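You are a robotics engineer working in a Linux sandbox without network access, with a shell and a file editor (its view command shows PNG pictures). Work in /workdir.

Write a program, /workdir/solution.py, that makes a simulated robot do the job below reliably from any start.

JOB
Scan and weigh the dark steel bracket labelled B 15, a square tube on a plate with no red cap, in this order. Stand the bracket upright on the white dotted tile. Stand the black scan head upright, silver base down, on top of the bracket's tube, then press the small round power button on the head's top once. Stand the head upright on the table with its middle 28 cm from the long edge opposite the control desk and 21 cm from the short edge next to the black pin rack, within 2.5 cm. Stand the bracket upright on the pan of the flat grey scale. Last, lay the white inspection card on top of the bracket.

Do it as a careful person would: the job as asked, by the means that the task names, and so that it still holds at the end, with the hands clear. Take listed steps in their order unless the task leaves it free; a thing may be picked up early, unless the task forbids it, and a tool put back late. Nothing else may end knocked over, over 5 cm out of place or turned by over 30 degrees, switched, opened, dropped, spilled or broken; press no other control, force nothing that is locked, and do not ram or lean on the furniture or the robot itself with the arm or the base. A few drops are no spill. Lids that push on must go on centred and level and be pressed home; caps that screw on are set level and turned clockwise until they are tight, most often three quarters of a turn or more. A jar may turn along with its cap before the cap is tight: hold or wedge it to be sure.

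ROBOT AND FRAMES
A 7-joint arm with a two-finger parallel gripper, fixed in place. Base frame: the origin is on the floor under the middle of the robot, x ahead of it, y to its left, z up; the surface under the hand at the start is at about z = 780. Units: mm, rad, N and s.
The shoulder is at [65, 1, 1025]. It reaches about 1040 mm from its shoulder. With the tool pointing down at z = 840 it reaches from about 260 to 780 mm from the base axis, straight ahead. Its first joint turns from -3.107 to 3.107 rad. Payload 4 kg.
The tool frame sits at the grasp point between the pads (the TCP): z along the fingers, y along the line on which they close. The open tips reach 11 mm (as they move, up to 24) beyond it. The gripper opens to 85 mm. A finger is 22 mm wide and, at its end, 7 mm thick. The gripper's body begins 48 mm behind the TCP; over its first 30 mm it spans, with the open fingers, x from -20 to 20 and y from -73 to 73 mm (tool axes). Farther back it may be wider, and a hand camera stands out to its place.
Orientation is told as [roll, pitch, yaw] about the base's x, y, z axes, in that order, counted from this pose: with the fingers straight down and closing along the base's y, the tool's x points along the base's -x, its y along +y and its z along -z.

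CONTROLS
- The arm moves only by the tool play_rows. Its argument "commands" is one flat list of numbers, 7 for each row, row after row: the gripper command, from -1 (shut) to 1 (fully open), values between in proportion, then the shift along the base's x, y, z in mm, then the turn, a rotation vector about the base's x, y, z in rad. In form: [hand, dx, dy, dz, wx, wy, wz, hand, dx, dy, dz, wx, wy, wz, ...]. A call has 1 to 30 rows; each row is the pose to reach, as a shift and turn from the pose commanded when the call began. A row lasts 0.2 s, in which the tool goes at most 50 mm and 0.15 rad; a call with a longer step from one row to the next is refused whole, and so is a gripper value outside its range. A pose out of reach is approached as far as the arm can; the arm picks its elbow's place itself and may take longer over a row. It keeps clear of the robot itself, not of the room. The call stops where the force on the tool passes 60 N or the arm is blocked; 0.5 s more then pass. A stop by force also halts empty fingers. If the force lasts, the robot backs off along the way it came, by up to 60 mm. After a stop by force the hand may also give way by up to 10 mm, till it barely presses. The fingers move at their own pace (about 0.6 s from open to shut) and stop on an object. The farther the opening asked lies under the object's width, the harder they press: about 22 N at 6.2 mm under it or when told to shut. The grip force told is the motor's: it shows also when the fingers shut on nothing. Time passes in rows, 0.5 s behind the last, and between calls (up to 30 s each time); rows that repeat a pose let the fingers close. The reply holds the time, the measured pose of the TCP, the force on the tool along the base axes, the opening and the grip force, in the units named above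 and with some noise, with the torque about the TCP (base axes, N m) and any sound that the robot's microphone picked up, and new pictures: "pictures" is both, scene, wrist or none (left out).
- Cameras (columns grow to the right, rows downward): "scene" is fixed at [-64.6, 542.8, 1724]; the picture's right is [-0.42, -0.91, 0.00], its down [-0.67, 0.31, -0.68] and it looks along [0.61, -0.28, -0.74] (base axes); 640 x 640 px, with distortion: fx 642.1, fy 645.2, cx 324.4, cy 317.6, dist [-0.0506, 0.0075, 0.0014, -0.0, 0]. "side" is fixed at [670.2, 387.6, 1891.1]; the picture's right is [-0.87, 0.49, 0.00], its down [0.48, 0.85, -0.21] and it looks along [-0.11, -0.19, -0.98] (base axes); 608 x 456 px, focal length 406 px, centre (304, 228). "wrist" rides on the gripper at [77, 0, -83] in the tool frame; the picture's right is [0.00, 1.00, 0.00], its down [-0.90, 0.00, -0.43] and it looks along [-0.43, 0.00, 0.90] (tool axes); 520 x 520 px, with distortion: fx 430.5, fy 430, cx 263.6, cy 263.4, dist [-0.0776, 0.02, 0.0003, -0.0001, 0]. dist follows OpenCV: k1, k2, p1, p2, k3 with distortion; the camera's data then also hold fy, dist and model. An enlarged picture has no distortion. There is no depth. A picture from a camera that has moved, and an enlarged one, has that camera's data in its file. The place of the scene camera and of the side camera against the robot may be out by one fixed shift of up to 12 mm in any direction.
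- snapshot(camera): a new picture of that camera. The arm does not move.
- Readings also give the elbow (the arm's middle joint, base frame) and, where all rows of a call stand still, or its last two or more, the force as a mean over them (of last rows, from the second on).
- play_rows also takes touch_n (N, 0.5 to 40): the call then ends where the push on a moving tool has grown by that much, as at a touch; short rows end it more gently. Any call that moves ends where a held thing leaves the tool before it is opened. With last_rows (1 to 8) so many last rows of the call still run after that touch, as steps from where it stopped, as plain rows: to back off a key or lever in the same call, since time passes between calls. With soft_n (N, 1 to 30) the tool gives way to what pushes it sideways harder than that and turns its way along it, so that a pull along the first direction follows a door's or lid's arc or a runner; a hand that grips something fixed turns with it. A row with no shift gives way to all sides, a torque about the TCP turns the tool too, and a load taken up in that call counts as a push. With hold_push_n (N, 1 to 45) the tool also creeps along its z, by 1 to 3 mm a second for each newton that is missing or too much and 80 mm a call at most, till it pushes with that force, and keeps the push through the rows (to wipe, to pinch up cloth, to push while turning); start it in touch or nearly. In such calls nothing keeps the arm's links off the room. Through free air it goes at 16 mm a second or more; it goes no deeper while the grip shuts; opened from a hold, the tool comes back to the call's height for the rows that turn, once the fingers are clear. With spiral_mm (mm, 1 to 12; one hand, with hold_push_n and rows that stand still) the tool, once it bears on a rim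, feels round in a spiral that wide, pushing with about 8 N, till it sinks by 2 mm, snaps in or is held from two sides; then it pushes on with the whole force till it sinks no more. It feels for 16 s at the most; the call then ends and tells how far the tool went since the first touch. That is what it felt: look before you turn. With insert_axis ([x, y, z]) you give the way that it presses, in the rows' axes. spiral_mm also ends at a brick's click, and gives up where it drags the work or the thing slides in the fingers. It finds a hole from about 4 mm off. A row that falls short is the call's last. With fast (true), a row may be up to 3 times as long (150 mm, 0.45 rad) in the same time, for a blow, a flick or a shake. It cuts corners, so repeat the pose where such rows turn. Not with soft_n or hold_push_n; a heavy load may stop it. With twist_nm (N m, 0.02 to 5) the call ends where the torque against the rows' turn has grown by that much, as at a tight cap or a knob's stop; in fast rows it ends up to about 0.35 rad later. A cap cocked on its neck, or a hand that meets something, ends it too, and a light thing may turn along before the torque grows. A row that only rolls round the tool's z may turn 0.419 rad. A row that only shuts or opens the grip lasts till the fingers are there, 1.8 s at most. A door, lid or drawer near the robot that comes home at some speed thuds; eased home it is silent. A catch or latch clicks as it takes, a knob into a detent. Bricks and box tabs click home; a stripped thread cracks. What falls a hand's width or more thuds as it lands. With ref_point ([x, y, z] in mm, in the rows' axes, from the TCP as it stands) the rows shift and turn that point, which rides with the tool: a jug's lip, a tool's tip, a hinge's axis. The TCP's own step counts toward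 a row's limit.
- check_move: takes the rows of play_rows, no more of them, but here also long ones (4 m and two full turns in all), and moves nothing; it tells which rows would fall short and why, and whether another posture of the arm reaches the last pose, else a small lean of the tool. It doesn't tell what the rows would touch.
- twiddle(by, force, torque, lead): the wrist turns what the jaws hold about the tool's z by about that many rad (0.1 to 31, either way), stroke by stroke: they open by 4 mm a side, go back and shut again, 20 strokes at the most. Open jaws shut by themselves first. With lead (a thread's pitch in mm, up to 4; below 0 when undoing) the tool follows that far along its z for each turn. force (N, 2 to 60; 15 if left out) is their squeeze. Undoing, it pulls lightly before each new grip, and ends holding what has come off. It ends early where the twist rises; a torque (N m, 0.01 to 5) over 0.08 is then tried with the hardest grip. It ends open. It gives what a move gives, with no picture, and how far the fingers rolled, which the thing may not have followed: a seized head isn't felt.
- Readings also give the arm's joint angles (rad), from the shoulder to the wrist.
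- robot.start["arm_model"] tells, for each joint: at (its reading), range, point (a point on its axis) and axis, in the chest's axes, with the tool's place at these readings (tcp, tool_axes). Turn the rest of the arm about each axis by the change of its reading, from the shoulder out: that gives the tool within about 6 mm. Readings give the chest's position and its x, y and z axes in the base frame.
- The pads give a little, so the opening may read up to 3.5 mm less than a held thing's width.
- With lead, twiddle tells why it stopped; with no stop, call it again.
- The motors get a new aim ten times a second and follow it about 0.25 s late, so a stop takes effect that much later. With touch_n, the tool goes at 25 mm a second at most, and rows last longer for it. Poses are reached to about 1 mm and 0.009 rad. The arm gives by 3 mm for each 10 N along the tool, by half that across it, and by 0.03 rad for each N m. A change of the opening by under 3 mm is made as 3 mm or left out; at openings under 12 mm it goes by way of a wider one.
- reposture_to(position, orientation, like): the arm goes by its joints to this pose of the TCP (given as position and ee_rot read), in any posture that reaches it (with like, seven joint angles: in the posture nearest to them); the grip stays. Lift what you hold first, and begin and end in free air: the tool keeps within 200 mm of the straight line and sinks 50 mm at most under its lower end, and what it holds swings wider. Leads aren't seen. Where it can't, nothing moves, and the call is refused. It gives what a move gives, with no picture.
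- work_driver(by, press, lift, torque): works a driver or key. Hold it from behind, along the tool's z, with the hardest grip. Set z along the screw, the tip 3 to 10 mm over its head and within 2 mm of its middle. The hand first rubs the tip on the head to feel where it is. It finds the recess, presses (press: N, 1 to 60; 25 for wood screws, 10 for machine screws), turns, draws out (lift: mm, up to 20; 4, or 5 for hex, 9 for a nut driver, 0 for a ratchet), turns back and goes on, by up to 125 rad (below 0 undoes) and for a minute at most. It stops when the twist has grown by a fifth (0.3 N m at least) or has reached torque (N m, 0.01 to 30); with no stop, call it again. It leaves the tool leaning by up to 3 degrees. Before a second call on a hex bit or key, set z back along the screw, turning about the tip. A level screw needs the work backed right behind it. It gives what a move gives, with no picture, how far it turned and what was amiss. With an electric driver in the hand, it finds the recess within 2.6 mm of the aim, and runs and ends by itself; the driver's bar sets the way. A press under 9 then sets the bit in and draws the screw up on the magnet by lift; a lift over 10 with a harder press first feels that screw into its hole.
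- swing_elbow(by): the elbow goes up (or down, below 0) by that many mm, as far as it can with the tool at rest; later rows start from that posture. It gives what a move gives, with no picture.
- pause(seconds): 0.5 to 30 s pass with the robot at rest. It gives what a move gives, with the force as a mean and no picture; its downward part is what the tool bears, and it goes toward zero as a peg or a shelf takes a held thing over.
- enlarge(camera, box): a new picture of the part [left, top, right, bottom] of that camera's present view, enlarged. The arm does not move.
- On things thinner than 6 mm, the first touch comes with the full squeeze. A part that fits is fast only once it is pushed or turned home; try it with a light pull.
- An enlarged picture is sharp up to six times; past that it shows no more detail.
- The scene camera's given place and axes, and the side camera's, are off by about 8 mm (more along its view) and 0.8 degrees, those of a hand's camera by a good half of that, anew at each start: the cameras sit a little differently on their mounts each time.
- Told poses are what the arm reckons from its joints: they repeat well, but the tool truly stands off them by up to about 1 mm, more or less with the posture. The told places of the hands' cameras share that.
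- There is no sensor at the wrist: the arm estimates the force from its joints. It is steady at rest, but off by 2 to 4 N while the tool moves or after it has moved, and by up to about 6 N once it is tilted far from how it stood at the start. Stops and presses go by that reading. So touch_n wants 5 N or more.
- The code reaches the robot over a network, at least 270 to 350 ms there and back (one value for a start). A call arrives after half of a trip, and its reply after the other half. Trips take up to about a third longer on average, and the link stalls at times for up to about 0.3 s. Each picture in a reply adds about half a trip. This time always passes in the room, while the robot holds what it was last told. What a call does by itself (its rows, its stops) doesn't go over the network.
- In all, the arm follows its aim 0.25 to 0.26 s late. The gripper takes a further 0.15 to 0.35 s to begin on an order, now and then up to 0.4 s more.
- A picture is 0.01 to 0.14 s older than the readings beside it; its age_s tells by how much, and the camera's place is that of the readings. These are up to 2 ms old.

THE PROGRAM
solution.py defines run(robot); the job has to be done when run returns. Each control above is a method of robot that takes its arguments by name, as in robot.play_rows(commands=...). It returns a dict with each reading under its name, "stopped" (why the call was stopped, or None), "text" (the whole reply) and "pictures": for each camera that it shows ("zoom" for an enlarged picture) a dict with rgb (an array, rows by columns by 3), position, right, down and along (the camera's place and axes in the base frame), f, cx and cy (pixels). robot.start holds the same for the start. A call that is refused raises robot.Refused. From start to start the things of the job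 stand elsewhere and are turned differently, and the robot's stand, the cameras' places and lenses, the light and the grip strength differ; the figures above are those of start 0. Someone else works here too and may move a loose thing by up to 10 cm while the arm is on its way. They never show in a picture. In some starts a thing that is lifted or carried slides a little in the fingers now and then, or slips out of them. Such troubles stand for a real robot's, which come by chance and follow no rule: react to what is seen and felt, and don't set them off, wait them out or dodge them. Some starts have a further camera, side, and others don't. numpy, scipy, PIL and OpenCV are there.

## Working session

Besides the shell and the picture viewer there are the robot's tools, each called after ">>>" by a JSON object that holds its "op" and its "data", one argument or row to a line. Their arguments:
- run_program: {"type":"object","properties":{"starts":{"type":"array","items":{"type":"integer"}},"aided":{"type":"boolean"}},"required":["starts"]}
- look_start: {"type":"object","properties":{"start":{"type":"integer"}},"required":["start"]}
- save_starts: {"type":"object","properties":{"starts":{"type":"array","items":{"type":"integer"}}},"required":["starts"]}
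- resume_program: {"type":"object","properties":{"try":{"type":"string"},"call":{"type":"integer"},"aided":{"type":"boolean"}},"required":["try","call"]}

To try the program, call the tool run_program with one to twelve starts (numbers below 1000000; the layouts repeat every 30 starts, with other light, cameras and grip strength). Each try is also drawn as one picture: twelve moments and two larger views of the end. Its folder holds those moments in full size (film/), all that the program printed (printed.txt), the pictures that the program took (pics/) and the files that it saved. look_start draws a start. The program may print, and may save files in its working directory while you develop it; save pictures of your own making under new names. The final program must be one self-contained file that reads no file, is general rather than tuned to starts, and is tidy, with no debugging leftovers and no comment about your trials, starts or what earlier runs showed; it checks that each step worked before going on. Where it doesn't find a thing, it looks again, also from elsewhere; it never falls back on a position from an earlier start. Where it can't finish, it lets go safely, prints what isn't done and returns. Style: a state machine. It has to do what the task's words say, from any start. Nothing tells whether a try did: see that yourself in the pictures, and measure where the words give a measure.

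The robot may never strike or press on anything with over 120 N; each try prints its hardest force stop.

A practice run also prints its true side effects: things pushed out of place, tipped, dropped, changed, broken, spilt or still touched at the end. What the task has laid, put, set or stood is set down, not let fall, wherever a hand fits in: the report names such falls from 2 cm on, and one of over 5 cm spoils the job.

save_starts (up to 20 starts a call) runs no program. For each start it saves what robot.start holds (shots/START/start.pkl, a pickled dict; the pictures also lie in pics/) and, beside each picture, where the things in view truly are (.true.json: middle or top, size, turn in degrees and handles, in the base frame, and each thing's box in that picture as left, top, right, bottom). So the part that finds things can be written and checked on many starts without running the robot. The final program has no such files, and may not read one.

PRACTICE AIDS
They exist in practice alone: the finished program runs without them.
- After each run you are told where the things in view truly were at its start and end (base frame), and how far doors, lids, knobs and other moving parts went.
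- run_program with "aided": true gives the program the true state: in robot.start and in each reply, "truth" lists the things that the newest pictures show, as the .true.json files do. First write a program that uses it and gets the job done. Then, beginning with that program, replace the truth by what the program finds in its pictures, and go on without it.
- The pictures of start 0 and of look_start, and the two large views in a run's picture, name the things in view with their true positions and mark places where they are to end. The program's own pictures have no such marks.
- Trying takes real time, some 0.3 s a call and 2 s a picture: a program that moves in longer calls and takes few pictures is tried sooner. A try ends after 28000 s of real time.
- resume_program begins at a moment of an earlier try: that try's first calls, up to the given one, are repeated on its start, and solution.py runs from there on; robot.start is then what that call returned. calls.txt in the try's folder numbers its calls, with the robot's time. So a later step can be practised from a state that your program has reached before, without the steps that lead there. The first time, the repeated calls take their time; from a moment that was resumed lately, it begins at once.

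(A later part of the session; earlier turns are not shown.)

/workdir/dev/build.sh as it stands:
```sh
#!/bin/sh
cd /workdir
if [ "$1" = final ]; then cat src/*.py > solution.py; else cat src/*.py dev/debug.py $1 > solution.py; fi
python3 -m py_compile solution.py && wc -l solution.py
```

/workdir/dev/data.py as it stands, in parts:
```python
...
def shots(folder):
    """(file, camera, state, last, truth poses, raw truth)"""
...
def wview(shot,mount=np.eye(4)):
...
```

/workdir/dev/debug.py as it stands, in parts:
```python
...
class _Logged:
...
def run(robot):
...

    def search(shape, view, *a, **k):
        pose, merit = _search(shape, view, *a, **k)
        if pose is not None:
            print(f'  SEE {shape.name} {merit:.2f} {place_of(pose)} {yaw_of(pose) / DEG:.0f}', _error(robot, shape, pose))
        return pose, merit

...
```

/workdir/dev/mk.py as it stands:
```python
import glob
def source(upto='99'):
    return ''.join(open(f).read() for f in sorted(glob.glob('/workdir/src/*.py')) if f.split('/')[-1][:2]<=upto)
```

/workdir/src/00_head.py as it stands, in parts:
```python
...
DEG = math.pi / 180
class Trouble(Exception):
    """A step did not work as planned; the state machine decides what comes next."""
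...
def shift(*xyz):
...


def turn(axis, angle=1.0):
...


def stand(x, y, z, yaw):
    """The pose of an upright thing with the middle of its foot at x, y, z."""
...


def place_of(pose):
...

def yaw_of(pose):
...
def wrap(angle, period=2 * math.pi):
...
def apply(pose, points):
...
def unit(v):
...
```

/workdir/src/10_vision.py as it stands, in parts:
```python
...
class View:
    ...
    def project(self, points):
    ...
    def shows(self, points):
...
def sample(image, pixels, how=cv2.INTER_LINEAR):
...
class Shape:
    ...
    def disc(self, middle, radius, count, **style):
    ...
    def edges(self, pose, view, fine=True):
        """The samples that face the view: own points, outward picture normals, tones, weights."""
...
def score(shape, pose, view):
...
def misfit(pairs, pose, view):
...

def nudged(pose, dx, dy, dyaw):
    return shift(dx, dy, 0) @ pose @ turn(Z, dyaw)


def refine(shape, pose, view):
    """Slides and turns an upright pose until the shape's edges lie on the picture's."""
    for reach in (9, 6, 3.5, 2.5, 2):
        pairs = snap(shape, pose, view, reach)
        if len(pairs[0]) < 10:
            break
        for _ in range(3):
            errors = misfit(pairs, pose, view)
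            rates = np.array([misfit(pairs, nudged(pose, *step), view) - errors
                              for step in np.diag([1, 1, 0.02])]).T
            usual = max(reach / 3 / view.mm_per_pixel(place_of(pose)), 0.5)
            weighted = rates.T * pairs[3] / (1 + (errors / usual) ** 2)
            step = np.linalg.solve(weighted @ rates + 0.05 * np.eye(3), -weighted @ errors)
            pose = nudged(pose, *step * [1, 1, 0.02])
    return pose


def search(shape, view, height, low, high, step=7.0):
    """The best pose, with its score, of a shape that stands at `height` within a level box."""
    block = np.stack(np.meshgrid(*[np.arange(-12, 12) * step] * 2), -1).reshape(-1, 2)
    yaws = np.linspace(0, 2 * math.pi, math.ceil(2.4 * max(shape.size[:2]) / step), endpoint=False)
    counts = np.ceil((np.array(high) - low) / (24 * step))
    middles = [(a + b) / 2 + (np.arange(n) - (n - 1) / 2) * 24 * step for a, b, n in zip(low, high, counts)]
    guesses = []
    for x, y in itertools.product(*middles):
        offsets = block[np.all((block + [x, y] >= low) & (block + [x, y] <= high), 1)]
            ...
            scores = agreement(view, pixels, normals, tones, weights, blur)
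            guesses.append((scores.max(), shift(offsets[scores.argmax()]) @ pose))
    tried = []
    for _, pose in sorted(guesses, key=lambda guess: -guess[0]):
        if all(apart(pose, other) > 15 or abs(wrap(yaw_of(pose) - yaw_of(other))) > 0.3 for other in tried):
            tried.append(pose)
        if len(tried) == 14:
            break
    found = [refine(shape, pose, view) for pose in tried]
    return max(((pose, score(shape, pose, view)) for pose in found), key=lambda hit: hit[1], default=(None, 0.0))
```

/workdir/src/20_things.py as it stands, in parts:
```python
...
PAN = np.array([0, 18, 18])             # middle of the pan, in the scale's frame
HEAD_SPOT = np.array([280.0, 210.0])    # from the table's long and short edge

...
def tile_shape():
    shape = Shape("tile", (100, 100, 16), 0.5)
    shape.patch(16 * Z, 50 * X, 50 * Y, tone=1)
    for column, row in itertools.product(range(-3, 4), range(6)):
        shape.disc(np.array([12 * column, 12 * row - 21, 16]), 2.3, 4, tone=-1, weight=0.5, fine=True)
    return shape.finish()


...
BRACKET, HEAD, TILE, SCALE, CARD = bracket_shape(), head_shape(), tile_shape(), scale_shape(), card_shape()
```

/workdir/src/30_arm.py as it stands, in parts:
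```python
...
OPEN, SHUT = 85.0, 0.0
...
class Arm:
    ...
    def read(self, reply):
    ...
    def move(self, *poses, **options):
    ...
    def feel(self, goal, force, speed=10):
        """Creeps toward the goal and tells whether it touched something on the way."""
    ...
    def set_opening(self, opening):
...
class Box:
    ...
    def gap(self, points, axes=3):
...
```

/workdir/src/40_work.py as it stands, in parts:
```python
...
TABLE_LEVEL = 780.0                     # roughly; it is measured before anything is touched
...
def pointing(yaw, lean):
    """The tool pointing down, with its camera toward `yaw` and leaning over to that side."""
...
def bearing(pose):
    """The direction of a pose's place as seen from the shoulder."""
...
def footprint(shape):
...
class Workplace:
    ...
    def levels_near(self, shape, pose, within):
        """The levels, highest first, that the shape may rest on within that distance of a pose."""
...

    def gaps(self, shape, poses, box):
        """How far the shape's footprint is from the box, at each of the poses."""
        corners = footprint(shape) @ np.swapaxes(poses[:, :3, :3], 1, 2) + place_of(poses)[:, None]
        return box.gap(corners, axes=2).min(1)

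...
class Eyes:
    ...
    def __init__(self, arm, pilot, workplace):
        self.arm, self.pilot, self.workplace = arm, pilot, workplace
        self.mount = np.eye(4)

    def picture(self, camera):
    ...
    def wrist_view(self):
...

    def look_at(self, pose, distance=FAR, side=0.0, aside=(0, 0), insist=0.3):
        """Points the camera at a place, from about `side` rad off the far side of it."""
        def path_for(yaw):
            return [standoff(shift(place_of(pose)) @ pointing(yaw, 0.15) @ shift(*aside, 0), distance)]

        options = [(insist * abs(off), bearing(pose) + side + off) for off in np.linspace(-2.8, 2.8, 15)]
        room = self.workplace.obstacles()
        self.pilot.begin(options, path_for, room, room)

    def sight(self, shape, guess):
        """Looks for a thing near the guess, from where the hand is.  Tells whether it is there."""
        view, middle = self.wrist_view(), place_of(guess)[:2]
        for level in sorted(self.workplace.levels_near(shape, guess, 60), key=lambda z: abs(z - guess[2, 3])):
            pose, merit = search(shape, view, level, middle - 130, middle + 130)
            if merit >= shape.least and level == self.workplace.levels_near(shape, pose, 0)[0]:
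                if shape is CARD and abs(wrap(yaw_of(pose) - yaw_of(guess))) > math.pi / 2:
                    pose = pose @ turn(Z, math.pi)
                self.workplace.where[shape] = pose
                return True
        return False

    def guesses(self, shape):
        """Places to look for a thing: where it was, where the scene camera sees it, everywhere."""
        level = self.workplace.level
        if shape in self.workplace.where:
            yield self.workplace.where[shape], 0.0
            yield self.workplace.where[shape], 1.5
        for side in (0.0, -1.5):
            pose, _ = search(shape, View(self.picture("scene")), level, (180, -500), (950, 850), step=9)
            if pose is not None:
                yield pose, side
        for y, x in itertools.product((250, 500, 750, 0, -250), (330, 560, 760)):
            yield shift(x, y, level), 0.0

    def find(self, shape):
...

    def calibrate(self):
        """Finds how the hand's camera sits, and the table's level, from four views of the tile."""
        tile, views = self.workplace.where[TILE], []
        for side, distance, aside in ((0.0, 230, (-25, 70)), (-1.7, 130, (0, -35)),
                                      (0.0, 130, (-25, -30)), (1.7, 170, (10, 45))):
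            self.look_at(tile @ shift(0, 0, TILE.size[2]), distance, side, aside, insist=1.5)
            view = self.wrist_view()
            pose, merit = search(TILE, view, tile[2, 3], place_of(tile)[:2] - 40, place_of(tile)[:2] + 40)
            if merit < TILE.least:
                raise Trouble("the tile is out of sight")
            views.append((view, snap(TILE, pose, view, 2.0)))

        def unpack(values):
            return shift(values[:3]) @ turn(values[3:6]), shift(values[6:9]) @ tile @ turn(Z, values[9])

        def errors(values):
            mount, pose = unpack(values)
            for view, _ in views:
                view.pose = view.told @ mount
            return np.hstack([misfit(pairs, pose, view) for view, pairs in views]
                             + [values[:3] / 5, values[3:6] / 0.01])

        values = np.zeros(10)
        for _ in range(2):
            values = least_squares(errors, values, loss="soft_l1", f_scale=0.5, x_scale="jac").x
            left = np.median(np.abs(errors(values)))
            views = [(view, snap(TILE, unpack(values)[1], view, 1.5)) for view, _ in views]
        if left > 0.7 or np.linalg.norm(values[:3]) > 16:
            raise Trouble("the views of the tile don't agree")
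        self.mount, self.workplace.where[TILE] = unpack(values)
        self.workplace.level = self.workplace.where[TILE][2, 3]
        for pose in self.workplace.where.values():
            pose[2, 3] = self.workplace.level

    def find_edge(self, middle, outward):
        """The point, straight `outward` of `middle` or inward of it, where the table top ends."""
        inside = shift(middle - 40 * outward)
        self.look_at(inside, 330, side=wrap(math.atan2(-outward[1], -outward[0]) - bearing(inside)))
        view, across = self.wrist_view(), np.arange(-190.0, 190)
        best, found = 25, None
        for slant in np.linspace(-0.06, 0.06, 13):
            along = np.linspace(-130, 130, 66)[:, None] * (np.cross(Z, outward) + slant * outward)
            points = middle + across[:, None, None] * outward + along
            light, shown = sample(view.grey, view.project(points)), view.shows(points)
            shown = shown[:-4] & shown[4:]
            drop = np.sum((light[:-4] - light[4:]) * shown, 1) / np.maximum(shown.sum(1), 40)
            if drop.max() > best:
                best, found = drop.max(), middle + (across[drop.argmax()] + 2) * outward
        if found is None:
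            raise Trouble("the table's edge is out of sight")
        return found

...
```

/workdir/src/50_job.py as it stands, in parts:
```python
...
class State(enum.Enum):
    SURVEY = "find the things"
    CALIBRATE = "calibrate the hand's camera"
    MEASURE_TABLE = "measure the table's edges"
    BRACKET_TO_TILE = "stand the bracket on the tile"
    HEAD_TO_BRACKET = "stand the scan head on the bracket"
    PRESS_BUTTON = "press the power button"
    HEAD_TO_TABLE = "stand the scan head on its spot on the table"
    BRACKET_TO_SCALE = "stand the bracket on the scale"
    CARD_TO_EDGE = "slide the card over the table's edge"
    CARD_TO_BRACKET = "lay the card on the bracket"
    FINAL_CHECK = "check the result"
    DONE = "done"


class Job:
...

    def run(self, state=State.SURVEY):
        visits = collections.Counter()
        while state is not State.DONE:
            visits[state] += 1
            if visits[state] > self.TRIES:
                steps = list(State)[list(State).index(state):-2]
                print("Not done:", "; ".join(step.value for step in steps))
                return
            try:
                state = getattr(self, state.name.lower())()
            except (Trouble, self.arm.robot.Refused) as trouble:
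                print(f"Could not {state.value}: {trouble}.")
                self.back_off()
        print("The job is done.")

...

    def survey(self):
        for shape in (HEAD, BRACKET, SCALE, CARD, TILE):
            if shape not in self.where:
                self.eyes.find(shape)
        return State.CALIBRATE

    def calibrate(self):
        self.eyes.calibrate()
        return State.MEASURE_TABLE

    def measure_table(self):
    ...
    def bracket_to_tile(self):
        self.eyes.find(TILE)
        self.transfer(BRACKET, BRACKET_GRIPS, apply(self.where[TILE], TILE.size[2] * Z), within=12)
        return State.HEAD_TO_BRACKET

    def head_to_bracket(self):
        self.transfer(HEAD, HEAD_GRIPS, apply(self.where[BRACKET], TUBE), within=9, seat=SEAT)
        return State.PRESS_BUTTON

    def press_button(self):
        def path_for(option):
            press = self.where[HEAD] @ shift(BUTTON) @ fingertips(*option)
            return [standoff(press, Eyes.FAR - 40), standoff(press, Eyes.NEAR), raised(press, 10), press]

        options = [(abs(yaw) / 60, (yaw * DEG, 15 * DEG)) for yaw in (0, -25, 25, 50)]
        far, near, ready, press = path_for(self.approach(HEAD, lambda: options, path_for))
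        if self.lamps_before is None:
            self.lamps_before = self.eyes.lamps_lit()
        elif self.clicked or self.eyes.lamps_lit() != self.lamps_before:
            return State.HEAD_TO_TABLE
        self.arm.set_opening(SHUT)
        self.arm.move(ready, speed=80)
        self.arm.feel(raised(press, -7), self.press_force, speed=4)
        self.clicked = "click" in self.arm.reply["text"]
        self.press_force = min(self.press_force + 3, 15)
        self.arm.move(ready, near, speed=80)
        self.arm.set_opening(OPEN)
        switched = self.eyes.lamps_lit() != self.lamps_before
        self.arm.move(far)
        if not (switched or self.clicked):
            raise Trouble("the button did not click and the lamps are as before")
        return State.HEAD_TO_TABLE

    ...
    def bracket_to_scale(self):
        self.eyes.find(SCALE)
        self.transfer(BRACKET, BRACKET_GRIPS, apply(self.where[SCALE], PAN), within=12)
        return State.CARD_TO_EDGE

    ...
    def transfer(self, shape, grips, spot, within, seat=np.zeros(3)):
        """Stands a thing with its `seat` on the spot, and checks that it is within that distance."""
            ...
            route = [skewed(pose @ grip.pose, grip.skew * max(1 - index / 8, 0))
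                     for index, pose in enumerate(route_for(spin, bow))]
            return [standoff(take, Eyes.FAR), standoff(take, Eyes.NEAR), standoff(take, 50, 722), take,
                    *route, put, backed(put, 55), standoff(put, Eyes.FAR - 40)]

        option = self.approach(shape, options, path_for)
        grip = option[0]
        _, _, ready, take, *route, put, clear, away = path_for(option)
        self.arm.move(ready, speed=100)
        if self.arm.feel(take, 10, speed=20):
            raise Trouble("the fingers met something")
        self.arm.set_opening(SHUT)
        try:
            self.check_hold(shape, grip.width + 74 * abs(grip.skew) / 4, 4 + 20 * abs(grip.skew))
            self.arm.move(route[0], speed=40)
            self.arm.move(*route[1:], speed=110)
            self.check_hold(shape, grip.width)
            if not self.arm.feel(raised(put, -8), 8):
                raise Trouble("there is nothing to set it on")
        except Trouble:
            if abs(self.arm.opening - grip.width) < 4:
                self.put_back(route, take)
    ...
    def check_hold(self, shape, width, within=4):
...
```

```bash
cd /workdir; export OMP_NUM_THREADS=1 OPENBLAS_NUM_THREADS=1; cat > dev/c1.py <<'E'
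exec(open('/workdir/dev/data.py').read())
DOTS=np.array([(12.0*c,12*r-21,16) for c in range(-3,4) for r in range(6)])
def dark_spots(view, pose, spots, radius):
    around = np.stack(np.meshgrid(*[np.linspace(-radius, radius, 19)] * 2, 0), -1).reshape(-1, 3)
    around = around[np.linalg.norm(around, axis=1) <= radius]
    middles = spots
    for _ in range(3):
        light = sample(view.grey, view.project(apply(pose, middles[:, None] + around)))
        ground, darkest = np.percentile(light, [60, 0], axis=1)[..., None]
        dark = np.maximum(0.75 * ground + 0.25 * darkest - light, 1e-6)
        middles = middles + dark @ around / dark.sum(1, keepdims=True)
    good = (ground - darkest > 25)[:, 0] & view.shows(apply(pose, middles))
    return spots[good], view.project(apply(pose, middles[good]))
for run in sys.argv[1:]:
    S=[s for s in shots(run) if s[1]=='wrist' and TILE in s[4] and wview(s).shows(apply(s[4][TILE],footprint(TILE))).all()][:7]
    tile=S[0][4][TILE]; views=[]
    for s in S:
        view=wview(s); ray=unit(place_of(tile)-place_of(view.pose))
        m,pose=max([(score(TILE,p,view),p) for d in range(-30,11,4) for p in [refine(TILE,shift(ray*d)@tile,view)]],key=lambda x:x[0])
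        if m>0.6: views.append((view,*dark_spots(view,pose,DOTS,5)))
    print(run,[(len(v[1]),round(np.linalg.norm(place_of(tile)-place_of(v[0].pose)))) for v in views])
    for lp in (4,0.1):
      for zp in (0.03,1e-5):
        def unpack(values): return shift(values[:3]) @ turn(values[3:6]), shift(values[6:9]) @ tile @ turn(Z, values[9])
        def errors(values,raw=False):
            mount, pose = unpack(values); out=[]
            for view, spots,px in views:
                view.pose = view.told @ mount; view.f=430.5*(1+values[10])
                e=view.project(apply(pose,spots))-px
                out.append(e if raw else (e-0.95*e.mean(0)).ravel()/0.2)
            if raw: return out
            return np.hstack(out+ [values[:3] / 6, values[3:6] / 0.01,values[8]/lp,values[10]/zp])
        r = least_squares(errors, np.zeros(11), loss="soft_l1", x_scale="jac"); values=r.x
        print(lp,zp,'cost %.0f'%r.cost,values[:3],values[3:6]/DEG,values[6:9],'zoom %.4f'%values[10],[ (e.mean(0).round(1).tolist(),e.std(0).mean().round(2).item()) for e in errors(values,True)])
E
python3 dev/c1.py 12:0 12:1 12:27
```

```text
12:0 [(42, 357), (42, 340), (42, 245), (36, 236), (42, 285), (42, 357), (42, 358)]
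4 0.03 cost 38 [ 2.05 -0.49  5.27] [-0.07 -0.45 -0.15] [-0.33  0.16  1.23] zoom 0.0004 [([-0.1, 0.0], 0.04), ([-0.2, -0.4], 0.04), ([0.1, 0.3], 0.06), ([-0.1, -0.2], 0.28), ([0.5, 0.2], 0.05), ([0.2, -0.3], 0.03), ([0.0, -0.2], 0.04)]
4 1e-05 cost 38 [ 2.03 -0.37  5.16] [-0.07 -0.44 -0.16] [-0.33  0.16  1.47] zoom 0.0000 [([-0.1, 0.0], 0.04), ([-0.2, -0.4], 0.04), ([0.1, 0.3], 0.06), ([-0.1, -0.2], 0.28), ([0.5, 0.2], 0.05), ([0.2, -0.3], 0.03), ([0.0, -0.2], 0.04)]
0.1 0.03 cost 38 [ 2.07 -1.18  6.24] [-0.07 -0.45 -0.14] [-0.34  0.16  0.  ] zoom 0.0006 [([-0.1, 0.0], 0.04), ([-0.2, -0.4], 0.04), ([0.1, 0.3], 0.06), ([-0.1, -0.3], 0.28), ([0.5, 0.2], 0.05), ([0.2, -0.3], 0.03), ([0.1, -0.2], 0.04)]
0.1 1e-05 cost 38 [ 2.04 -1.21  6.37] [-0.08 -0.44 -0.16] [-0.33  0.17  0.  ] zoom 0.0000 [([-0.1, 0.0], 0.04), ([-0.2, -0.4], 0.04), ([0.1, 0.3], 0.06), ([-0.1, -0.3], 0.28), ([0.5, 0.2], 0.05), ([0.2, -0.3], 0.03), ([0.0, -0.2], 0.04)]
12:1 [(42, 373), (42, 341), (42, 243), (42, 238), (33, 286), (42, 341), (42, 242)]
4 0.03 cost 28 [-0.34 -0.07  5.1 ] [-0.31  0.32  0.11] [-0.57  0.63  0.73] zoom 0.0031 [([-0.1, 0.1], 0.03), ([0.1, 0.2], 0.04), ([0.4, 0.2], 0.03), ([-0.3, 0.0], 0.03), ([-0.1, 0.1], 0.19), ([-0.4, 0.2], 0.04), ([0.3, 0.1], 0.04)]
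4 1e-05 cost 30 [-0.53  1.29  3.83] [-0.29  0.4   0.02] [-0.56  0.62  3.11] zoom 0.0000 [([-0.3, 0.1], 0.03), ([0.1, 0.2], 0.03), ([0.4, 0.4], 0.03), ([-0.3, 0.2], 0.04), ([-0.2, 0.1], 0.19), ([-0.4, 0.2], 0.04), ([0.2, 0.3], 0.04)]
0.1 0.03 cost 28 [-0.33 -0.48  5.66] [-0.31  0.32  0.12] [-0.57  0.64  0.  ] zoom 0.0033 [([-0.1, 0.2], 0.03), ([0.1, 0.2], 0.04), ([0.4, 0.2], 0.03), ([-0.3, -0.0], 0.03), ([-0.1, 0.1], 0.19), ([-0.4, 0.2], 0.04), ([0.3, 0.1], 0.04)]
0.1 1e-05 cost 30 [-0.53 -0.44  6.4 ] [-0.29  0.4   0.01] [-0.56  0.63  0.  ] zoom 0.0000 [([-0.3, 0.3], 0.03), ([0.1, 0.2], 0.04), ([0.3, 0.4], 0.03), ([-0.2, 0.2], 0.04), ([-0.2, 0.1], 0.19), ([-0.4, 0.2], 0.04), ([0.2, 0.3], 0.04)]
12:27 [(42, 533), (42, 413), (42, 371), (42, 418), (42, 371), (42, 418), (42, 371)]
4 0.03 cost 9 [-3.09  0.62  8.37] [0.08 0.2  0.22] [0.79 1.12 0.56] zoom 0.0103 [([0.1, -0.1], 0.03), ([0.1, 0.0], 0.03), ([-0.1, -0.1], 0.03), ([0.2, 0.2], 0.03), ([-0.1, 0.1], 0.03), ([0.1, -0.2], 0.04), ([-0.1, 0.2], 0.03)]
4 1e-05 cost 11 [-2.77  2.14 11.85] [0.16 0.19 0.15] [-0.01  0.45  1.01] zoom 0.0000 [([0.4, -0.6], 0.03), ([-0.0, 0.2], 0.03), ([-0.1, 0.1], 0.04), ([0.1, 0.2], 0.03), ([-0.0, 0.3], 0.03), ([0.0, -0.1], 0.04), ([-0.1, 0.3], 0.03)]
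0.1 0.03 cost 9 [-2.87  0.41  8.73] [0.09 0.2  0.21] [0.92 0.9  0.  ] zoom 0.0106 [([0.1, -0.1], 0.03), ([0.1, 0.1], 0.03), ([-0.1, -0.1], 0.03), ([0.2, 0.2], 0.03), ([-0.0, 0.0], 0.03), ([0.1, -0.2], 0.04), ([-0.1, 0.1], 0.03)]
0.1 1e-05 cost 11 [-2.35  1.82 12.72] [0.17 0.2  0.13] [0.17 0.01 0.  ] zoom 0.0000 [([0.4, -0.6], 0.03), ([-0.0, 0.3], 0.03), ([-0.1, 0.0], 0.04), ([0.0, 0.4], 0.03), ([-0.0, 0.2], 0.04), ([-0.0, 0.0], 0.04), ([-0.1, 0.3], 0.04)]
```

```bash
cd /workdir; python3 - <<'E'
import re
def sub(f,a,b):
    s=open(f).read(); assert s.count(a)==1,(f,a,s.count(a)); open(f,'w').write(s.replace(a,b))
f='src/10_vision.py'
sub(f,'''def nudged(pose, dx, dy, dyaw):
    return shift(dx, dy, 0) @ pose @ turn(Z, dyaw)


def refine(shape, pose, view):
    """Slides and turns an upright pose until the shape's edges lie on the picture's."""
    for reach''','''def refine(shape, pose, view, loose=False):
    """Slides and turns an upright pose (and lifts it, if loose) onto the picture's edges."""
    def nudged(step):
        return shift(*step[:2], step[2] * loose) @ pose @ turn(Z, 0.02 * step[3])

    for reach''')
sub(f,'''            rates = np.array([misfit(pairs, nudged(pose, *step), view) - errors
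                              for step in np.diag([1, 1, 0.02])]).T
''','''            rates = np.array([misfit(pairs, nudged(step), view) - errors for step in np.eye(4)]).T
''')
sub(f,'''            step = np.linalg.solve(weighted @ rates + 0.05 * np.eye(3), -weighted @ errors)
            pose = nudged(pose, *step * [1, 1, 0.02])
''','''            pose = nudged(np.linalg.solve(weighted @ rates + 0.05 * np.eye(4), -weighted @ errors))
''')
sub(f,"def search(shape, view, height, low, high, step=7.0):","def search(shape, view, height, low, high, step=7.0, loose=False):")
sub(f,"found = [refine(shape, pose, view) for pose in tried]","found = [refine(shape, pose, view, loose) for pose in tried]")
s=open(f).read().rstrip('\n')+'''


def dark_spots(view, pose, spots, radius):
    """Pairs the dark spots of a level face with their middles in the picture."""
    around = np.stack(np.meshgrid(*[np.linspace(-radius, radius, 19)] * 2, 0), -1).reshape(-1, 3)
    around, middles = around[np.linalg.norm(around, axis=1) <= radius], spots
    for _ in range(3):
        light = sample(view.grey, view.project(apply(pose, middles[:, None] + around)))
        ground, darkest = np.percentile(light, [60, 0], axis=1)[..., None]
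        dark = np.maximum(0.75 * ground + 0.25 * darkest - light, 1e-6)
        middles = middles + dark @ around / dark.sum(1, keepdims=True)
    good = (ground - darkest > 40)[:, 0] & view.shows(apply(pose, middles))
    return spots[good], view.project(apply(pose, middles[good]))
'''
open(f,'w').write(s)
f='src/20_things.py'
sub(f,'''HEAD_SPOT =''','''DOTS = np.array([(12.0 * column, 12 * row - 21, 16) for column in range(-3, 4) for row in range(6)])  # the tile's
HEAD_SPOT =''')
sub(f,'''    for column, row in itertools.product(range(-3, 4), range(6)):
        shape.disc(np.array([12 * column, 12 * row - 21, 16]), 2.3, 4, tone=-1, weight=0.5, fine=True)
''','''    for dot in DOTS:
        shape.disc(dot, 2.1, 4, tone=-1, weight=0.5, fine=True)
''')
f='src/40_work.py'
s=open(f).read()
a=s.index("    def calibrate(self):"); b=s.index("    def find_edge(")
s=s[:a]+'''    def calibrate(self):
        """Finds how the hand's camera sits, and the table's level, from four views of the tile."""
        tile, views = self.workplace.where[TILE], []
        for side, lean, aside in ((-1.7, 0.5, (0, -35)), (0.0, -0.1, (-25, 60)),
                                  (1.7, 0.5, (10, 35)), (0.0, 0.2, (-10, -60))):
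            self.look_at(tile @ shift(0, 0, TILE.size[2]), side, lean, aside, insist=1.5)
            view = self.wrist_view()
            pose, merit = search(TILE, view, tile[2, 3], place_of(tile)[:2] - 40, place_of(tile)[:2] + 40, loose=True)
            if merit >= TILE.least and abs(wrap(yaw_of(pose) - yaw_of(tile))) < 0.2:
                views.append((view, *dark_spots(view, pose, DOTS, 5)))
        views = [(view, dots, pixels) for view, dots, pixels in views if len(dots) > 15]
        if len(views) < 3:
            raise Trouble("the tile is out of sight")

        def unpack(values):
            return shift(values[:3]) @ turn(values[3:6]), shift(values[6:9]) @ tile @ turn(Z, values[9])

        def errors(values):
            """The misses in units of their usual size; a shift of a whole view counts for less."""
            mount, pose = unpack(values)
            misses = [values[:3] / 6, values[3:6] / 0.01, (pose[2, 3] - TABLE_LEVEL) / 5]
            for view, dots, pixels in views:
                view.pose = view.told @ mount
                miss = view.project(apply(pose, dots)) - pixels
                misses.append(np.ravel(miss - 0.95 * miss.mean(0)) / 0.2)
            return np.hstack(misses)

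        values = least_squares(errors, np.zeros(10), loss="soft_l1", x_scale="jac").x
        if np.percentile(np.abs(errors(values)), 75) > 1.5 or np.linalg.norm(values[:3]) > 30:
            raise Trouble("the views of the tile don't agree")
        self.mount, self.workplace.where[TILE] = unpack(values)
        self.workplace.level, self.calibrated = self.workplace.where[TILE][2, 3], True

'''+s[b:]
open(f,'w').write(s)
sub(f,"        self.mount = np.eye(4)\n","        self.mount, self.calibrated = np.eye(4), False\n")
sub(f,'''    def look_at(self, pose, distance=FAR, side=0.0, aside=(0, 0), insist=0.3):''','''    def look_at(self, pose, side=0.0, lean=0.15, aside=(0, 0), distance=FAR, insist=0.3):''')
sub(f,"pointing(yaw, 0.15) @ shift(*aside, 0)","pointing(yaw, lean) @ shift(*aside, 0)")
sub(f,"self.look_at(inside, 330, side=wrap(math.atan2(-outward[1], -outward[0]) - bearing(inside)))","self.look_at(inside, wrap(math.atan2(-outward[1], -outward[0]) - bearing(inside)), distance=330)")
s=open(f).read()
a=s.index("    def sight(self"); b=s.index("    def guesses(")
s=s[:a]+'''    def sight(self, shape, guess):
        """Looks for a thing near the guess, from where the hand is.  Tells whether it is there."""
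        view, middle = self.wrist_view(), place_of(guess)[:2]
        for level in sorted(self.workplace.levels_near(shape, guess, 60), key=lambda z: abs(z - guess[2, 3])):
            pose, merit = search(shape, view, level, middle - 130, middle + 130, loose=not self.calibrated)
            if shape is CARD and pose is not None:
                pose = pose @ turn(Z, math.pi * (abs(wrap(yaw_of(pose) - yaw_of(guess))) > math.pi / 2))
            elif shape in self.workplace.where:
                expected = refine(shape, stand(*middle, level, yaw_of(guess)), view)
                if score(shape, expected, view) > max(merit - 0.08, shape.least):
                    pose, merit = expected, score(shape, expected, view)
            if merit >= shape.least and level == self.workplace.levels_near(shape, pose, 0)[0]:
                self.workplace.where[shape] = stand(*place_of(pose)[:2], level, yaw_of(pose))
                return True
        return False

'''+s[b:]
open(f,'w').write(s)
sub(f,'''    def gaps(self, shape, poses, box):''','''    def stands_on(self, shape, support):
        box = self.box(support)
        return abs(self.where[shape][2, 3] - box.top) < 5 and box.gap(place_of(self.where[shape]), axes=2) == 0

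    def gaps(self, shape, poses, box):''')
f='src/50_job.py'
sub(f,'''    SURVEY = "find the things"
    CALIBRATE = "calibrate the hand's camera"
''','''    CALIBRATE = "calibrate the hand's camera"
    SURVEY = "find the things"
''')
sub(f,"def run(self, state=State.SURVEY):","def run(self, state=State.CALIBRATE):")
sub(f,'''    def survey(self):
        for shape in (HEAD, BRACKET, SCALE, CARD, TILE):
            if shape not in self.where:
                self.eyes.find(shape)
        return State.CALIBRATE

    def calibrate(self):
        self.eyes.calibrate()
        return State.MEASURE_TABLE
''','''    def calibrate(self):
        self.eyes.find(TILE)
        self.eyes.calibrate()
        return State.SURVEY

    def survey(self):
        for shape in (HEAD, BRACKET, SCALE, CARD):
            if shape not in self.where:
                self.eyes.find(shape)
        return State.MEASURE_TABLE
''')
sub(f,'''        self.eyes.find(TILE)
        self.transfer(BRACKET''','''        if not self.workplace.stands_on(BRACKET, TILE):
            self.eyes.find(TILE)
        self.transfer(BRACKET''')
sub(f,'''    def head_to_bracket(self):
''','''    def head_to_bracket(self):
        if not self.workplace.stands_on(HEAD, BRACKET):
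            self.eyes.find(BRACKET)
        if not self.workplace.stands_on(BRACKET, TILE):
            return State.BRACKET_TO_TILE
''')
sub(f,'''        self.eyes.find(SCALE)
        self.transfer(BRACKET''','''        if not self.workplace.stands_on(BRACKET, SCALE):
            self.eyes.find(SCALE)
        self.transfer(BRACKET''')
sub(f,'''        self.arm.move(ready, speed=100)
        if self.arm.feel(take, 10, speed=20):
            raise Trouble("the fingers met something")
        self.arm.set_opening(SHUT)
''','''        self.arm.move(ready, speed=100)
        if self.arm.feel(take, 10, speed=20):
            raise Trouble("the fingers met something")
        self.eyes.picture("wrist")
        self.arm.set_opening(SHUT)
''')
sub(f,'''            self.check_hold(shape, grip.width)
''','''            self.check_hold(shape, grip.width)
            self.eyes.picture("wrist")
''')
sub(f,'''        self.arm.set_opening(SHUT)
        self.arm.move(route[0], speed=50)
''','''        self.eyes.picture("wrist")
        self.arm.set_opening(SHUT)
        self.arm.move(route[0], speed=50)
        self.eyes.picture("wrist"), self.eyes.picture("scene")
''')
sub('dev/debug.py',"    def search(shape, view, *a, **k):","    def search(shape, view, *a, **k):")
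E
sed -i 's/bad=max(map(abs,e))>(25 if st==.survey. or st==.calibrate. else 4)/bad=max(map(abs,e))>(45 if st=="survey" or st=="calibrate" else 4)/' dev/log.py; dev/build.sh
```

```text
1301 solution.py
```

>>> {"op": "run_program", "data": {
  "starts": [0,1,27],
  "aided": true
}}

```text
start 0: the program ran to its end; ended at 519 s after 215 calls; force stops 0; side effects: scale was pushed out of place; welded bracket was let fall 2 cm into its place; picture: runs/013_start0/film.png
truly, at the start (base frame, mm): welded bracket middle [359.0, 51.0, 815.0], turned -12.0 degrees; calibration tile middle [392.0, 429.0, 788.0], turned -178.0 degrees; black scan head middle [656.0, 34.0, 868.0], turned -90.0 degrees; scan head power button middle [675.0, -14.0, 923.0], slid to -0.0 (shut 0.0, open 2.0); welding table top top [665.0, 390.0, 780.0], turned 180.0 degrees; parts scale pan top [700.0, 356.0, 798.0], turned 180.0 degrees; index card middle [591.0, 601.0, 781.0], turned 147.0 degrees; pack catch lever middle [656.0, 45.0, 964.0], turned to 0.0 degrees (shut 0.0, open 90.0); battery pack middle [656.0, 72.0, 939.0], turned -90.0 degrees
truly, at the end (base frame, mm): welded bracket middle [650.0, 361.0, 815.0], turned -5.0 degrees; calibration tile middle [392.0, 429.0, 788.0], turned -178.0 degrees; black scan head middle [501.0, -68.0, 868.0], turned -120.0 degrees; scan head power button middle [493.0, -120.0, 923.0], slid to -0.0 (shut 0.0, open 2.0); welding table top top [665.0, 390.0, 780.0], turned 180.0 degrees; parts scale pan top [780.0, 338.0, 798.0], turned 180.0 degrees; index card middle [591.0, 601.0, 781.0], turned 147.0 degrees
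truly, parts that move: scan head power button slides from 0 (shut) to 2 (open) mm: -0 at the start, -0 to 1.5 on the way, -0 at the end; pack catch lever turns from 0 (shut) to 90 (open) degrees: 0 at the start, 0 to 0 on the way, 0 at the end; parts scale tare button slides from 0 (shut) to 2 (open) mm: -0 at the start, -0 to -0 on the way, -0 at the end; emergency stop button slides from 0 (shut) to 8 (open) mm: 0 at the start, 0 to 0 on the way, 0 at the end; near clamp arm turns from 0 (shut) to 55 (open) degrees: -0.3 at the start, -0.3 to -0.3 on the way, -0.3 at the end; far clamp arm turns from 0 (shut) to 95 (open) degrees: -0.4 at the start, -0.4 to -0.4 on the way, -0.4 at the end; reset button slides from 0 (shut) to 4 (open) mm: -0 at the start, -0 to -0 on the way, -0 at the end; hatch down button slides from 0 (shut) to 4 (open) mm: -0 at the start, -0 to -0 on the way, -0 at the end
snapshot {'camera': 'wrist'}
  SEE bracket 0.52 [643.  368.2 797.6] -7 err [-0.   1.2 17.6] -0.3
   . 200 489s play 9  p[602.8, 369.5, 961.9] F[-0.4, 1.9, 0.3] T[-0.3, -0.11, -0.12] op 85.3 0.1 q 0.5 0.8 -0.4 1.0 0.5 1.2 -1.0  
   . 201 snapshot {'camera': 'wrist'}
  SEE bracket 0.51 [638.6 380.  797.6] 82 err [-4.4 13.  17.6] 89.2
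   . 202 492s play 8  p[619.3, 371.2, 893.5] F[0.3, 1.4, 1.4] T[-0.29, -0.15, 0.11] op 85.3 0.0 q 0.5 0.9 -0.4 1.1 0.6 1.1 -1.1  
   . 203 496s play 13 {'touch_n': 10} p[633.0, 369.3, 845.9] F[-0.2, 0.5, -0.5] T[-0.09, -0.24, 0.25] op 85.3 0.1 q 0.5 1.0 -0.4 1.1 0.6 1.0 -1.1  
   . 204 snapshot {'camera': 'wrist'}
   . 205 498s play 4  p[633.2, 368.9, 845.9] F[-0.3, -0.9, 0.2] T[-0.03, -0.19, 0.24] op 56.4 21.6 q 0.5 1.0 -0.4 1.1 0.6 1.0 -1.1  
   . 206 500s play 7  p[632.7, 369.8, 862.7] F[2.0, 0.1, -8.6] T[-0.16, 0.21, -0.08] op 55.9 21.6 q 0.5 0.9 -0.4 1.0 0.6 1.1 -1.1   [bracket (642.0, 369.0, 831.0, -6.0, 1)] [scale (779.0, 338.0, 801.0, 179.0, 0)]
   . 207 503s play 7  p[690.6, 358.9, 873.8] F[-5.6, 1.6, 5.3] T[-0.22, 0.02, 0.2] op 55.9 21.9 q 0.4 1.0 -0.4 0.8 0.6 1.2 -0.9   [bracket (682.0, 360.0, 845.0, -4.0, 52)] [scale (780.0, 338.0, 798.0, 180.0, 0)]
   . 208 snapshot {'camera': 'wrist'}
   . 209 505s play 19 {'touch_n': 8} p[692.9, 358.0, 872.0] F[0.5, -0.1, -3.7] T[-0.12, -0.16, 0.27] op 55.9 21.2 q 0.4 1.0 -0.4 0.8 0.6 1.2 -0.9 ['stopped in row 6: the force on the tool changed by as much as was aske']  [bracket (683.0, 359.0, 845.0, -5.0, 56)]
   . 210 507s play 4  p[691.6, 356.6, 872.1] F[0.6, 0.8, -0.1] T[-0.21, -0.33, 0.09] op 85.3 0.1 q 0.4 1.0 -0.4 0.8 0.6 1.2 -0.9   [bracket (650.0, 361.0, 815.0, -5.0, 0)]
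   . 211 509s play 7  p[677.7, 357.5, 898.8] F[0.6, 0.5, -1.9] T[-0.1, -0.06, 0.1] op 85.3 0.2 q 0.5 1.0 -0.4 0.8 0.6 1.2 -0.9  
   . 212 512s play 10  p[631.3, 359.1, 1057.7] F[-0.7, 1.5, -2.5] T[-0.18, -0.2, -0.1] op 85.3 0.0 q 0.5 0.8 -0.4 0.7 0.5 1.5 -0.9  
   . 213 snapshot {'camera': 'wrist'}
  SEE bracket 0.49 [647.6 372.8 797.6] 82 err [-2.4 11.8 17.6] 87.4
Could not stand the bracket on the scale: the bracket stands off its place.
   . 214 514s play 4  p[631.4, 359.1, 1057.5] F[-0.6, 1.5, -2.6] T[-0.17, -0.2, -0.1] op 85.3 0.0 q 0.5 0.8 -0.4 0.7 0.5 1.5 -0.9  
   . 215 518s play 17  p[549.0, 342.8, 1238.9] F[-0.6, 1.6, -1.9] T[-0.23, -0.35, 0.27] op 85.3 0.1 q 0.5 0.5 -0.5 0.7 0.5 1.6 -0.9  
Not done: stand the bracket on the scale; slide the card over the table's edge; lay the card on the bracket

start 1: the program ran to its end; ended at 613 s after 241 calls; force stops 0; side effects: stamp was pushed out of place; ink pad was pushed out of place; picture: runs/013_start1/film.png
truly, at the start (base frame, mm): welded bracket middle [344.0, 61.0, 815.0], turned -143.0 degrees; calibration tile middle [576.0, 48.0, 788.0], turned -163.0 degrees; black scan head middle [788.0, -83.0, 868.0], turned -90.0 degrees; scan head power button middle [807.0, -131.0, 923.0], slid to -0.0 (shut 0.0, open 2.0); welding table top top [665.0, 190.0, 780.0], turned 180.0 degrees; parts scale pan top [700.0, 242.0, 798.0], turned 180.0 degrees; index card middle [664.0, 489.0, 781.0], turned 32.0 degrees
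truly, at the end (base frame, mm): welded bracket middle [700.0, 242.0, 833.0], turned -140.0 degrees; calibration tile middle [575.0, 48.0, 788.0], turned -163.0 degrees; black scan head middle [502.0, -268.0, 868.0], turned -135.0 degrees; scan head power button middle [481.0, -316.0, 923.0], slid to -0.0 (shut 0.0, open 2.0); welding table top top [665.0, 190.0, 780.0], turned 180.0 degrees; parts scale pan top [700.0, 242.0, 798.0], turned 180.0 degrees; index card middle [706.0, 247.0, 869.0], turned -6.0 degrees; parts scale tare button middle [645.0, 346.0, 799.0], slid to -0.0 (shut 0.0, open 2.0); parts scale middle [700.0, 260.0, 789.0], turned 180.0 degrees; reset button middle [915.0, 245.0, 844.0], slid to -0.0 (shut 0.0, open 4.0); emergency stop button middle [920.0, 135.0, 870.0], slid to 0.0 (shut 0.0, open 8.0); hatch down button middle [915.0, 355.0, 844.0], slid to -0.0 (shut 0.0, open 4.0); hatch up button middle [915.0, 465.0, 844.0], slid to -0.0 (shut 0.0, open 4.0)
truly, parts that move: scan head power button slides from 0 (shut) to 2 (open) mm: -0 at the start, -0 to 1.5 on the way, -0 at the end; pack catch lever turns from 0 (shut) to 90 (open) degrees: 0 at the start, 0 to 0 on the way, 0 at the end; parts scale tare button slides from 0 (shut) to 2 (open) mm: -0 at the start, -0 to -0 on the way, -0 at the end; emergency stop button slides from 0 (shut) to 8 (open) mm: 0 at the start, 0 to 0 on the way, 0 at the end; reset button slides from 0 (shut) to 4 (open) mm: -0 at the start, -0 to -0 on the way, -0 at the end; far clamp lever turns from 0 (shut) to 90 (open) degrees: 0 at the start, 0 to 0 on the way, 0 at the end; hatch down button slides from 0 (shut) to 4 (open) mm: -0 at the start, -0 to -0 on the way, -0 at the end; near clamp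 arm turns from 0 (shut) to 55 (open) degrees: -0.3 at the start, -0.3 to -0.3 on the way, -0.3 at the end
5 -0.3 1.2 2.0 1.6 -1.0 ['stops so far: 2'] 
   . 226 snapshot {'camera': 'wrist'}
   . 227 574s play 4  p[181.8, 694.3, 783.1] F[0.8, -6.9, 0.2] T[-0.05, -0.13, 0.87] op 2.4 29.9 q 1.7 1.5 -0.3 1.2 2.1 1.7 -1.1 ['stops so far: 2']  [card (239.0, 728.0, 784.0, 24.0, 0)]
   . 228 578s play 16  p[220.2, 716.8, 893.9] F[0.0, -7.6, 0.2] T[-0.01, -0.15, 0.85] op 2.4 30.4 q 1.6 1.2 -0.3 1.3 2.0 1.5 -0.9 ['stops so far: 2']  [card (277.0, 751.0, 888.0, 25.0, 5)]
   . 229 snapshot {'camera': 'wrist'}
   . 230 snapshot {'camera': 'scene'}
   . 231 585s play 26  p[570.3, 324.3, 894.1] F[0.1, -7.5, -1.7] T[-0.03, -0.21, 0.83] op 2.4 29.6 q 0.9 1.1 -0.1 2.1 2.2 1.5 -1.5 ['stops so far: 2']  [card (637.0, 328.0, 889.0, -3.0, 5)]
   . 232 588s play 7  p[639.2, 245.6, 894.1] F[1.3, -6.6, -0.2] T[-0.11, -0.03, 0.67] op 2.4 30.4 q 0.7 1.0 -0.0 2.1 2.4 1.5 -1.6 ['stops so far: 2']  [card (706.0, 246.0, 889.0, -5.0, 5)]
   . 233 590s play 7  p[639.7, 246.8, 879.6] F[-0.4, -7.3, 0.4] T[-0.04, -0.11, 0.89] op 2.4 30.1 q 0.7 1.1 -0.0 2.1 2.4 1.5 -1.6 ['stops so far: 2']  [card (706.0, 247.0, 874.0, -6.0, 5)]
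   . 234 592s play 4  p[639.7, 246.8, 879.7] F[-0.5, -7.2, 0.6] T[-0.06, -0.1, 0.87] op 22.1 0.1 q 0.7 1.1 -0.0 2.1 2.4 1.5 -1.6 ['stops so far: 2']  [card (706.0, 247.0, 869.0, -6.0, 0)]
   . 235 595s play 11  p[580.2, 246.8, 879.7] F[-1.2, -6.6, -0.7] T[-0.03, -0.19, 0.75] op 22.1 0.1 q 0.8 1.1 -0.1 2.2 2.3 1.6 -1.6 ['stops so far: 2'] 
   . 236 598s play 10  p[579.2, 246.2, 1059.6] F[1.3, -5.2, -2.8] T[-0.12, -0.51, 0.33] op 22.1 0.1 q 0.8 0.6 -0.1 2.2 2.2 1.3 -1.3 ['stops so far: 2'] 
   . 237 601s play 4  p[579.2, 246.3, 1059.3] F[1.4, -5.2, -2.7] T[-0.16, -0.49, 0.32] op 85.2 0.1 q 0.8 0.6 -0.1 2.2 2.2 1.3 -1.3 ['stops so far: 2'] 
  PLAN 0.0 [0.36] None cpu 0.1
   . 238 606s play 22  p[651.0, 225.5, 1122.9] F[0.2, -0.1, 0.6] T[0.07, 0.05, -0.03] op 85.2 0.1 q 0.2 0.7 -0.4 0.7 0.3 1.6 -0.1 ['stops so far: 2'] 
   . 239 snapshot {'camera': 'wrist'}
  SEE card 0.47 [694.7 308.6 868.8] 179 err [-11.3  61.6   0.8] 5.5
  SEE card 0.46 [654.9 303.9 798.8] 90 err [-51.1  56.9 -69.2] -84.4
  SEE card 0.44 [676.8 334.4 780.8] -0 err [-29.2  87.4 -87.2] 5.7
  PLAN 0.0 [1.86] None cpu 0.1
   . 240 612s play 20  p[637.9, 258.7, 1120.0] F[-0.4, -2.3, 0.2] T[0.36, -0.13, 0.0] op 85.2 0.0 q 0.3 0.7 -0.5 0.7 0.6 1.6 1.2 ['stops so far: 2'] 
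   . 241 snapshot {'camera': 'wrist'}
  SEE card 0.89 [705.5 246.8 868.8] 174 err [-0.5 -0.2  0.8] 0.2
STATE final_check cpu 47
The job is done.

start 27: the program ran to its end; ended at 957 s after 347 calls; force stops 0; side effects: scan head tipped; picture: runs/013_start27/film.png
truly, at the start (base frame, mm): welded bracket middle [610.0, -125.0, 815.0], turned 25.0 degrees; calibration tile middle [543.0, 189.0, 788.0], turned -178.0 degrees; black scan head middle [818.0, 42.0, 868.0], turned -90.0 degrees; scan head power button middle [837.0, -6.0, 923.0], slid to -0.0 (shut 0.0, open 2.0); welding table top top [715.0, 340.0, 780.0], turned 180.0 degrees; parts scale pan top [696.0, 262.0, 798.0], turned 180.0 degrees; index card middle [560.0, 633.0, 781.0], turned -53.0 degrees
truly, at the end (base frame, mm): welded bracket middle [543.0, 189.0, 831.0], turned 26.0 degrees; calibration tile middle [543.0, 189.0, 788.0], turned -178.0 degrees; black scan head middle [557.0, 374.0, 859.0], turned 74.0 degrees; scan head power button middle [591.0, 424.0, 905.0], slid to -0.0 (shut 0.0, open 2.0); welding table top top [715.0, 340.0, 780.0], turned 180.0 degrees; parts scale pan top [697.0, 262.0, 798.0], turned 180.0 degrees; index card middle [560.0, 633.0, 781.0], turned -53.0 degrees
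truly, parts that move: scan head power button slides from 0 (shut) to 2 (open) mm: -0 at the start, -0 to -0 on the way, -0 at the end; pack catch lever turns from 0 (shut) to 90 (open) degrees: 0 at the start, 0 to 0.3 on the way, 0.3 at the end; parts scale tare button slides from 0 (shut) to 2 (open) mm: -0 at the start, -0 to -0 on the way, -0 at the end; emergency stop button slides from 0 (shut) to 8 (open) mm: 0 at the start, 0 to 0 on the way, 0 at the end; near clamp arm turns from 0 (shut) to 55 (open) degrees: -0.3 at the start, -0.3 to -0.3 on the way, -0.3 at the end; reset button slides from 0 (shut) to 4 (open) mm: -0 at the start, -0 to -0 on the way, -0 at the end; hatch down button slides from 0 (shut) to 4 (open) mm: -0 at the start, -0 to -0 on the way, -0 at the end; far clamp lever turns from 0 (shut) to 90 (open) degrees: 0 at the start, 0 to 0 on the way, 0 at the end
0.8, -0.1, 1.4] T[0.01, 0.19, -0.15] op 85.1 0.1 q 0.6 1.0 -0.8 0.7 0.9 0.9 -0.3   [pack catch lever 0.3]
   . 333 snapshot {'camera': 'wrist'} [pack catch lever 0.3]
  SEE scan head 0.19 [887.8 780.2 780.2] 3 err [330.8 406.2   7.2] -70.7
  PLAN 0.1 [0.0] None cpu 0.1
   . 334 921s play 26  p[368.6, 0.4, 1135.3] F[-1.2, 1.0, 0.6] T[-0.16, -0.18, 0.0] op 85.1 0.1 q -0.8 0.2 -0.9 1.5 0.1 1.7 -0.2  
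   . 335 snapshot {'camera': 'wrist'}
  SEE scan head 0.23 [265.2  47.3 780.2] -90 err [-291.8 -326.7    7.2] -164.4
  PLAN 0.6 [-1.6] None cpu 0.0
   . 336 927s play 21  p[558.6, -38.7, 1136.1] F[0.2, 0.9, 0.3] T[-0.21, 0.05, -0.09] op 85.1 0.2 q -0.4 0.5 -0.5 0.9 0.1 1.7 -1.6  
   . 337 snapshot {'camera': 'wrist'}
  SEE scan head 0.18 [549.2 119.6 780.2] -83 err [  -7.8 -254.4    7.2] -157.1
  PLAN 0.1 [0.0] None cpu 0.0
   . 338 933s play 21  p[695.6, -0.2, 1129.9] F[-1.0, 1.0, 0.2] T[-0.18, -0.06, -0.23] op 85.1 0.0 q -0.2 0.7 -0.7 0.7 0.5 1.6 -0.2  
   . 339 snapshot {'camera': 'wrist'}
  SEE scan head 0.25 [ 845.5 -102.8  780.2] -90 err [ 288.5 -476.8    7.2] -163.9
  PLAN 0.3 [-1.55] None cpu 0.0
   . 340 939s play 20  p[330.4, -288.9, 1136.4] F[0.8, 1.5, 0.7] T[-0.23, 0.21, -0.07] op 85.1 0.0 q -1.2 0.3 -0.5 1.2 0.0 1.7 -0.8  
   . 341 snapshot {'camera': 'wrist'}
  SEE scan head 0.22 [ 246.5 -198.3  780.2] -90 err [-310.5 -572.3    7.2] -164.1
  PLAN 0.6 [-2.46] None cpu 0.0
   . 342 943s play 14  p[530.8, -274.4, 1135.6] F[0.9, 1.2, 0.1] T[-0.18, 0.18, -0.16] op 85.1 0.1 q -0.7 0.6 -0.3 0.8 0.0 1.7 -2.0  
   . 343 snapshot {'camera': 'wrist'}
  SEE scan head 0.27 [ 583.5 -364.8  780.2] -0 err [  26.5 -738.8    7.2] -74.2
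  PLAN 0.0 [-0.34] None cpu 0.0
   . 344 950s play 26  p[683.3, -223.0, 1125.9] F[1.7, 0.3, 0.3] T[0.08, 0.28, -0.29] op 85.1 0.0 q -0.5 0.7 -0.6 0.7 0.4 1.5 -0.2  
   . 345 snapshot {'camera': 'wrist'}
  SEE scan head 0.25 [ 853.2 -199.7  780.2] -91 err [ 296.2 -573.7    7.2] -164.5
Could not stand the scan head on the bracket: the scan head is nowhere to be seen.
   . 346 953s play 4  p[683.2, -223.2, 1125.9] F[1.7, 0.3, 0.3] T[0.09, 0.26, -0.3] op 85.1 0.1 q -0.5 0.7 -0.6 0.7 0.4 1.5 -0.2  
   . 347 957s play 17  p[592.8, -190.9, 1301.8] F[1.7, 2.4, 0.0] T[-0.17, 0.19, -0.45] op 85.1 0.0 q -0.6 0.4 -0.6 0.7 0.3 1.6 -0.1  
Not done: stand the scan head on the bracket; press the power button; stand the scan head on its spot on the table; stand the bracket on the scale; slide the card over the table's edge; lay the card on the bracket
```

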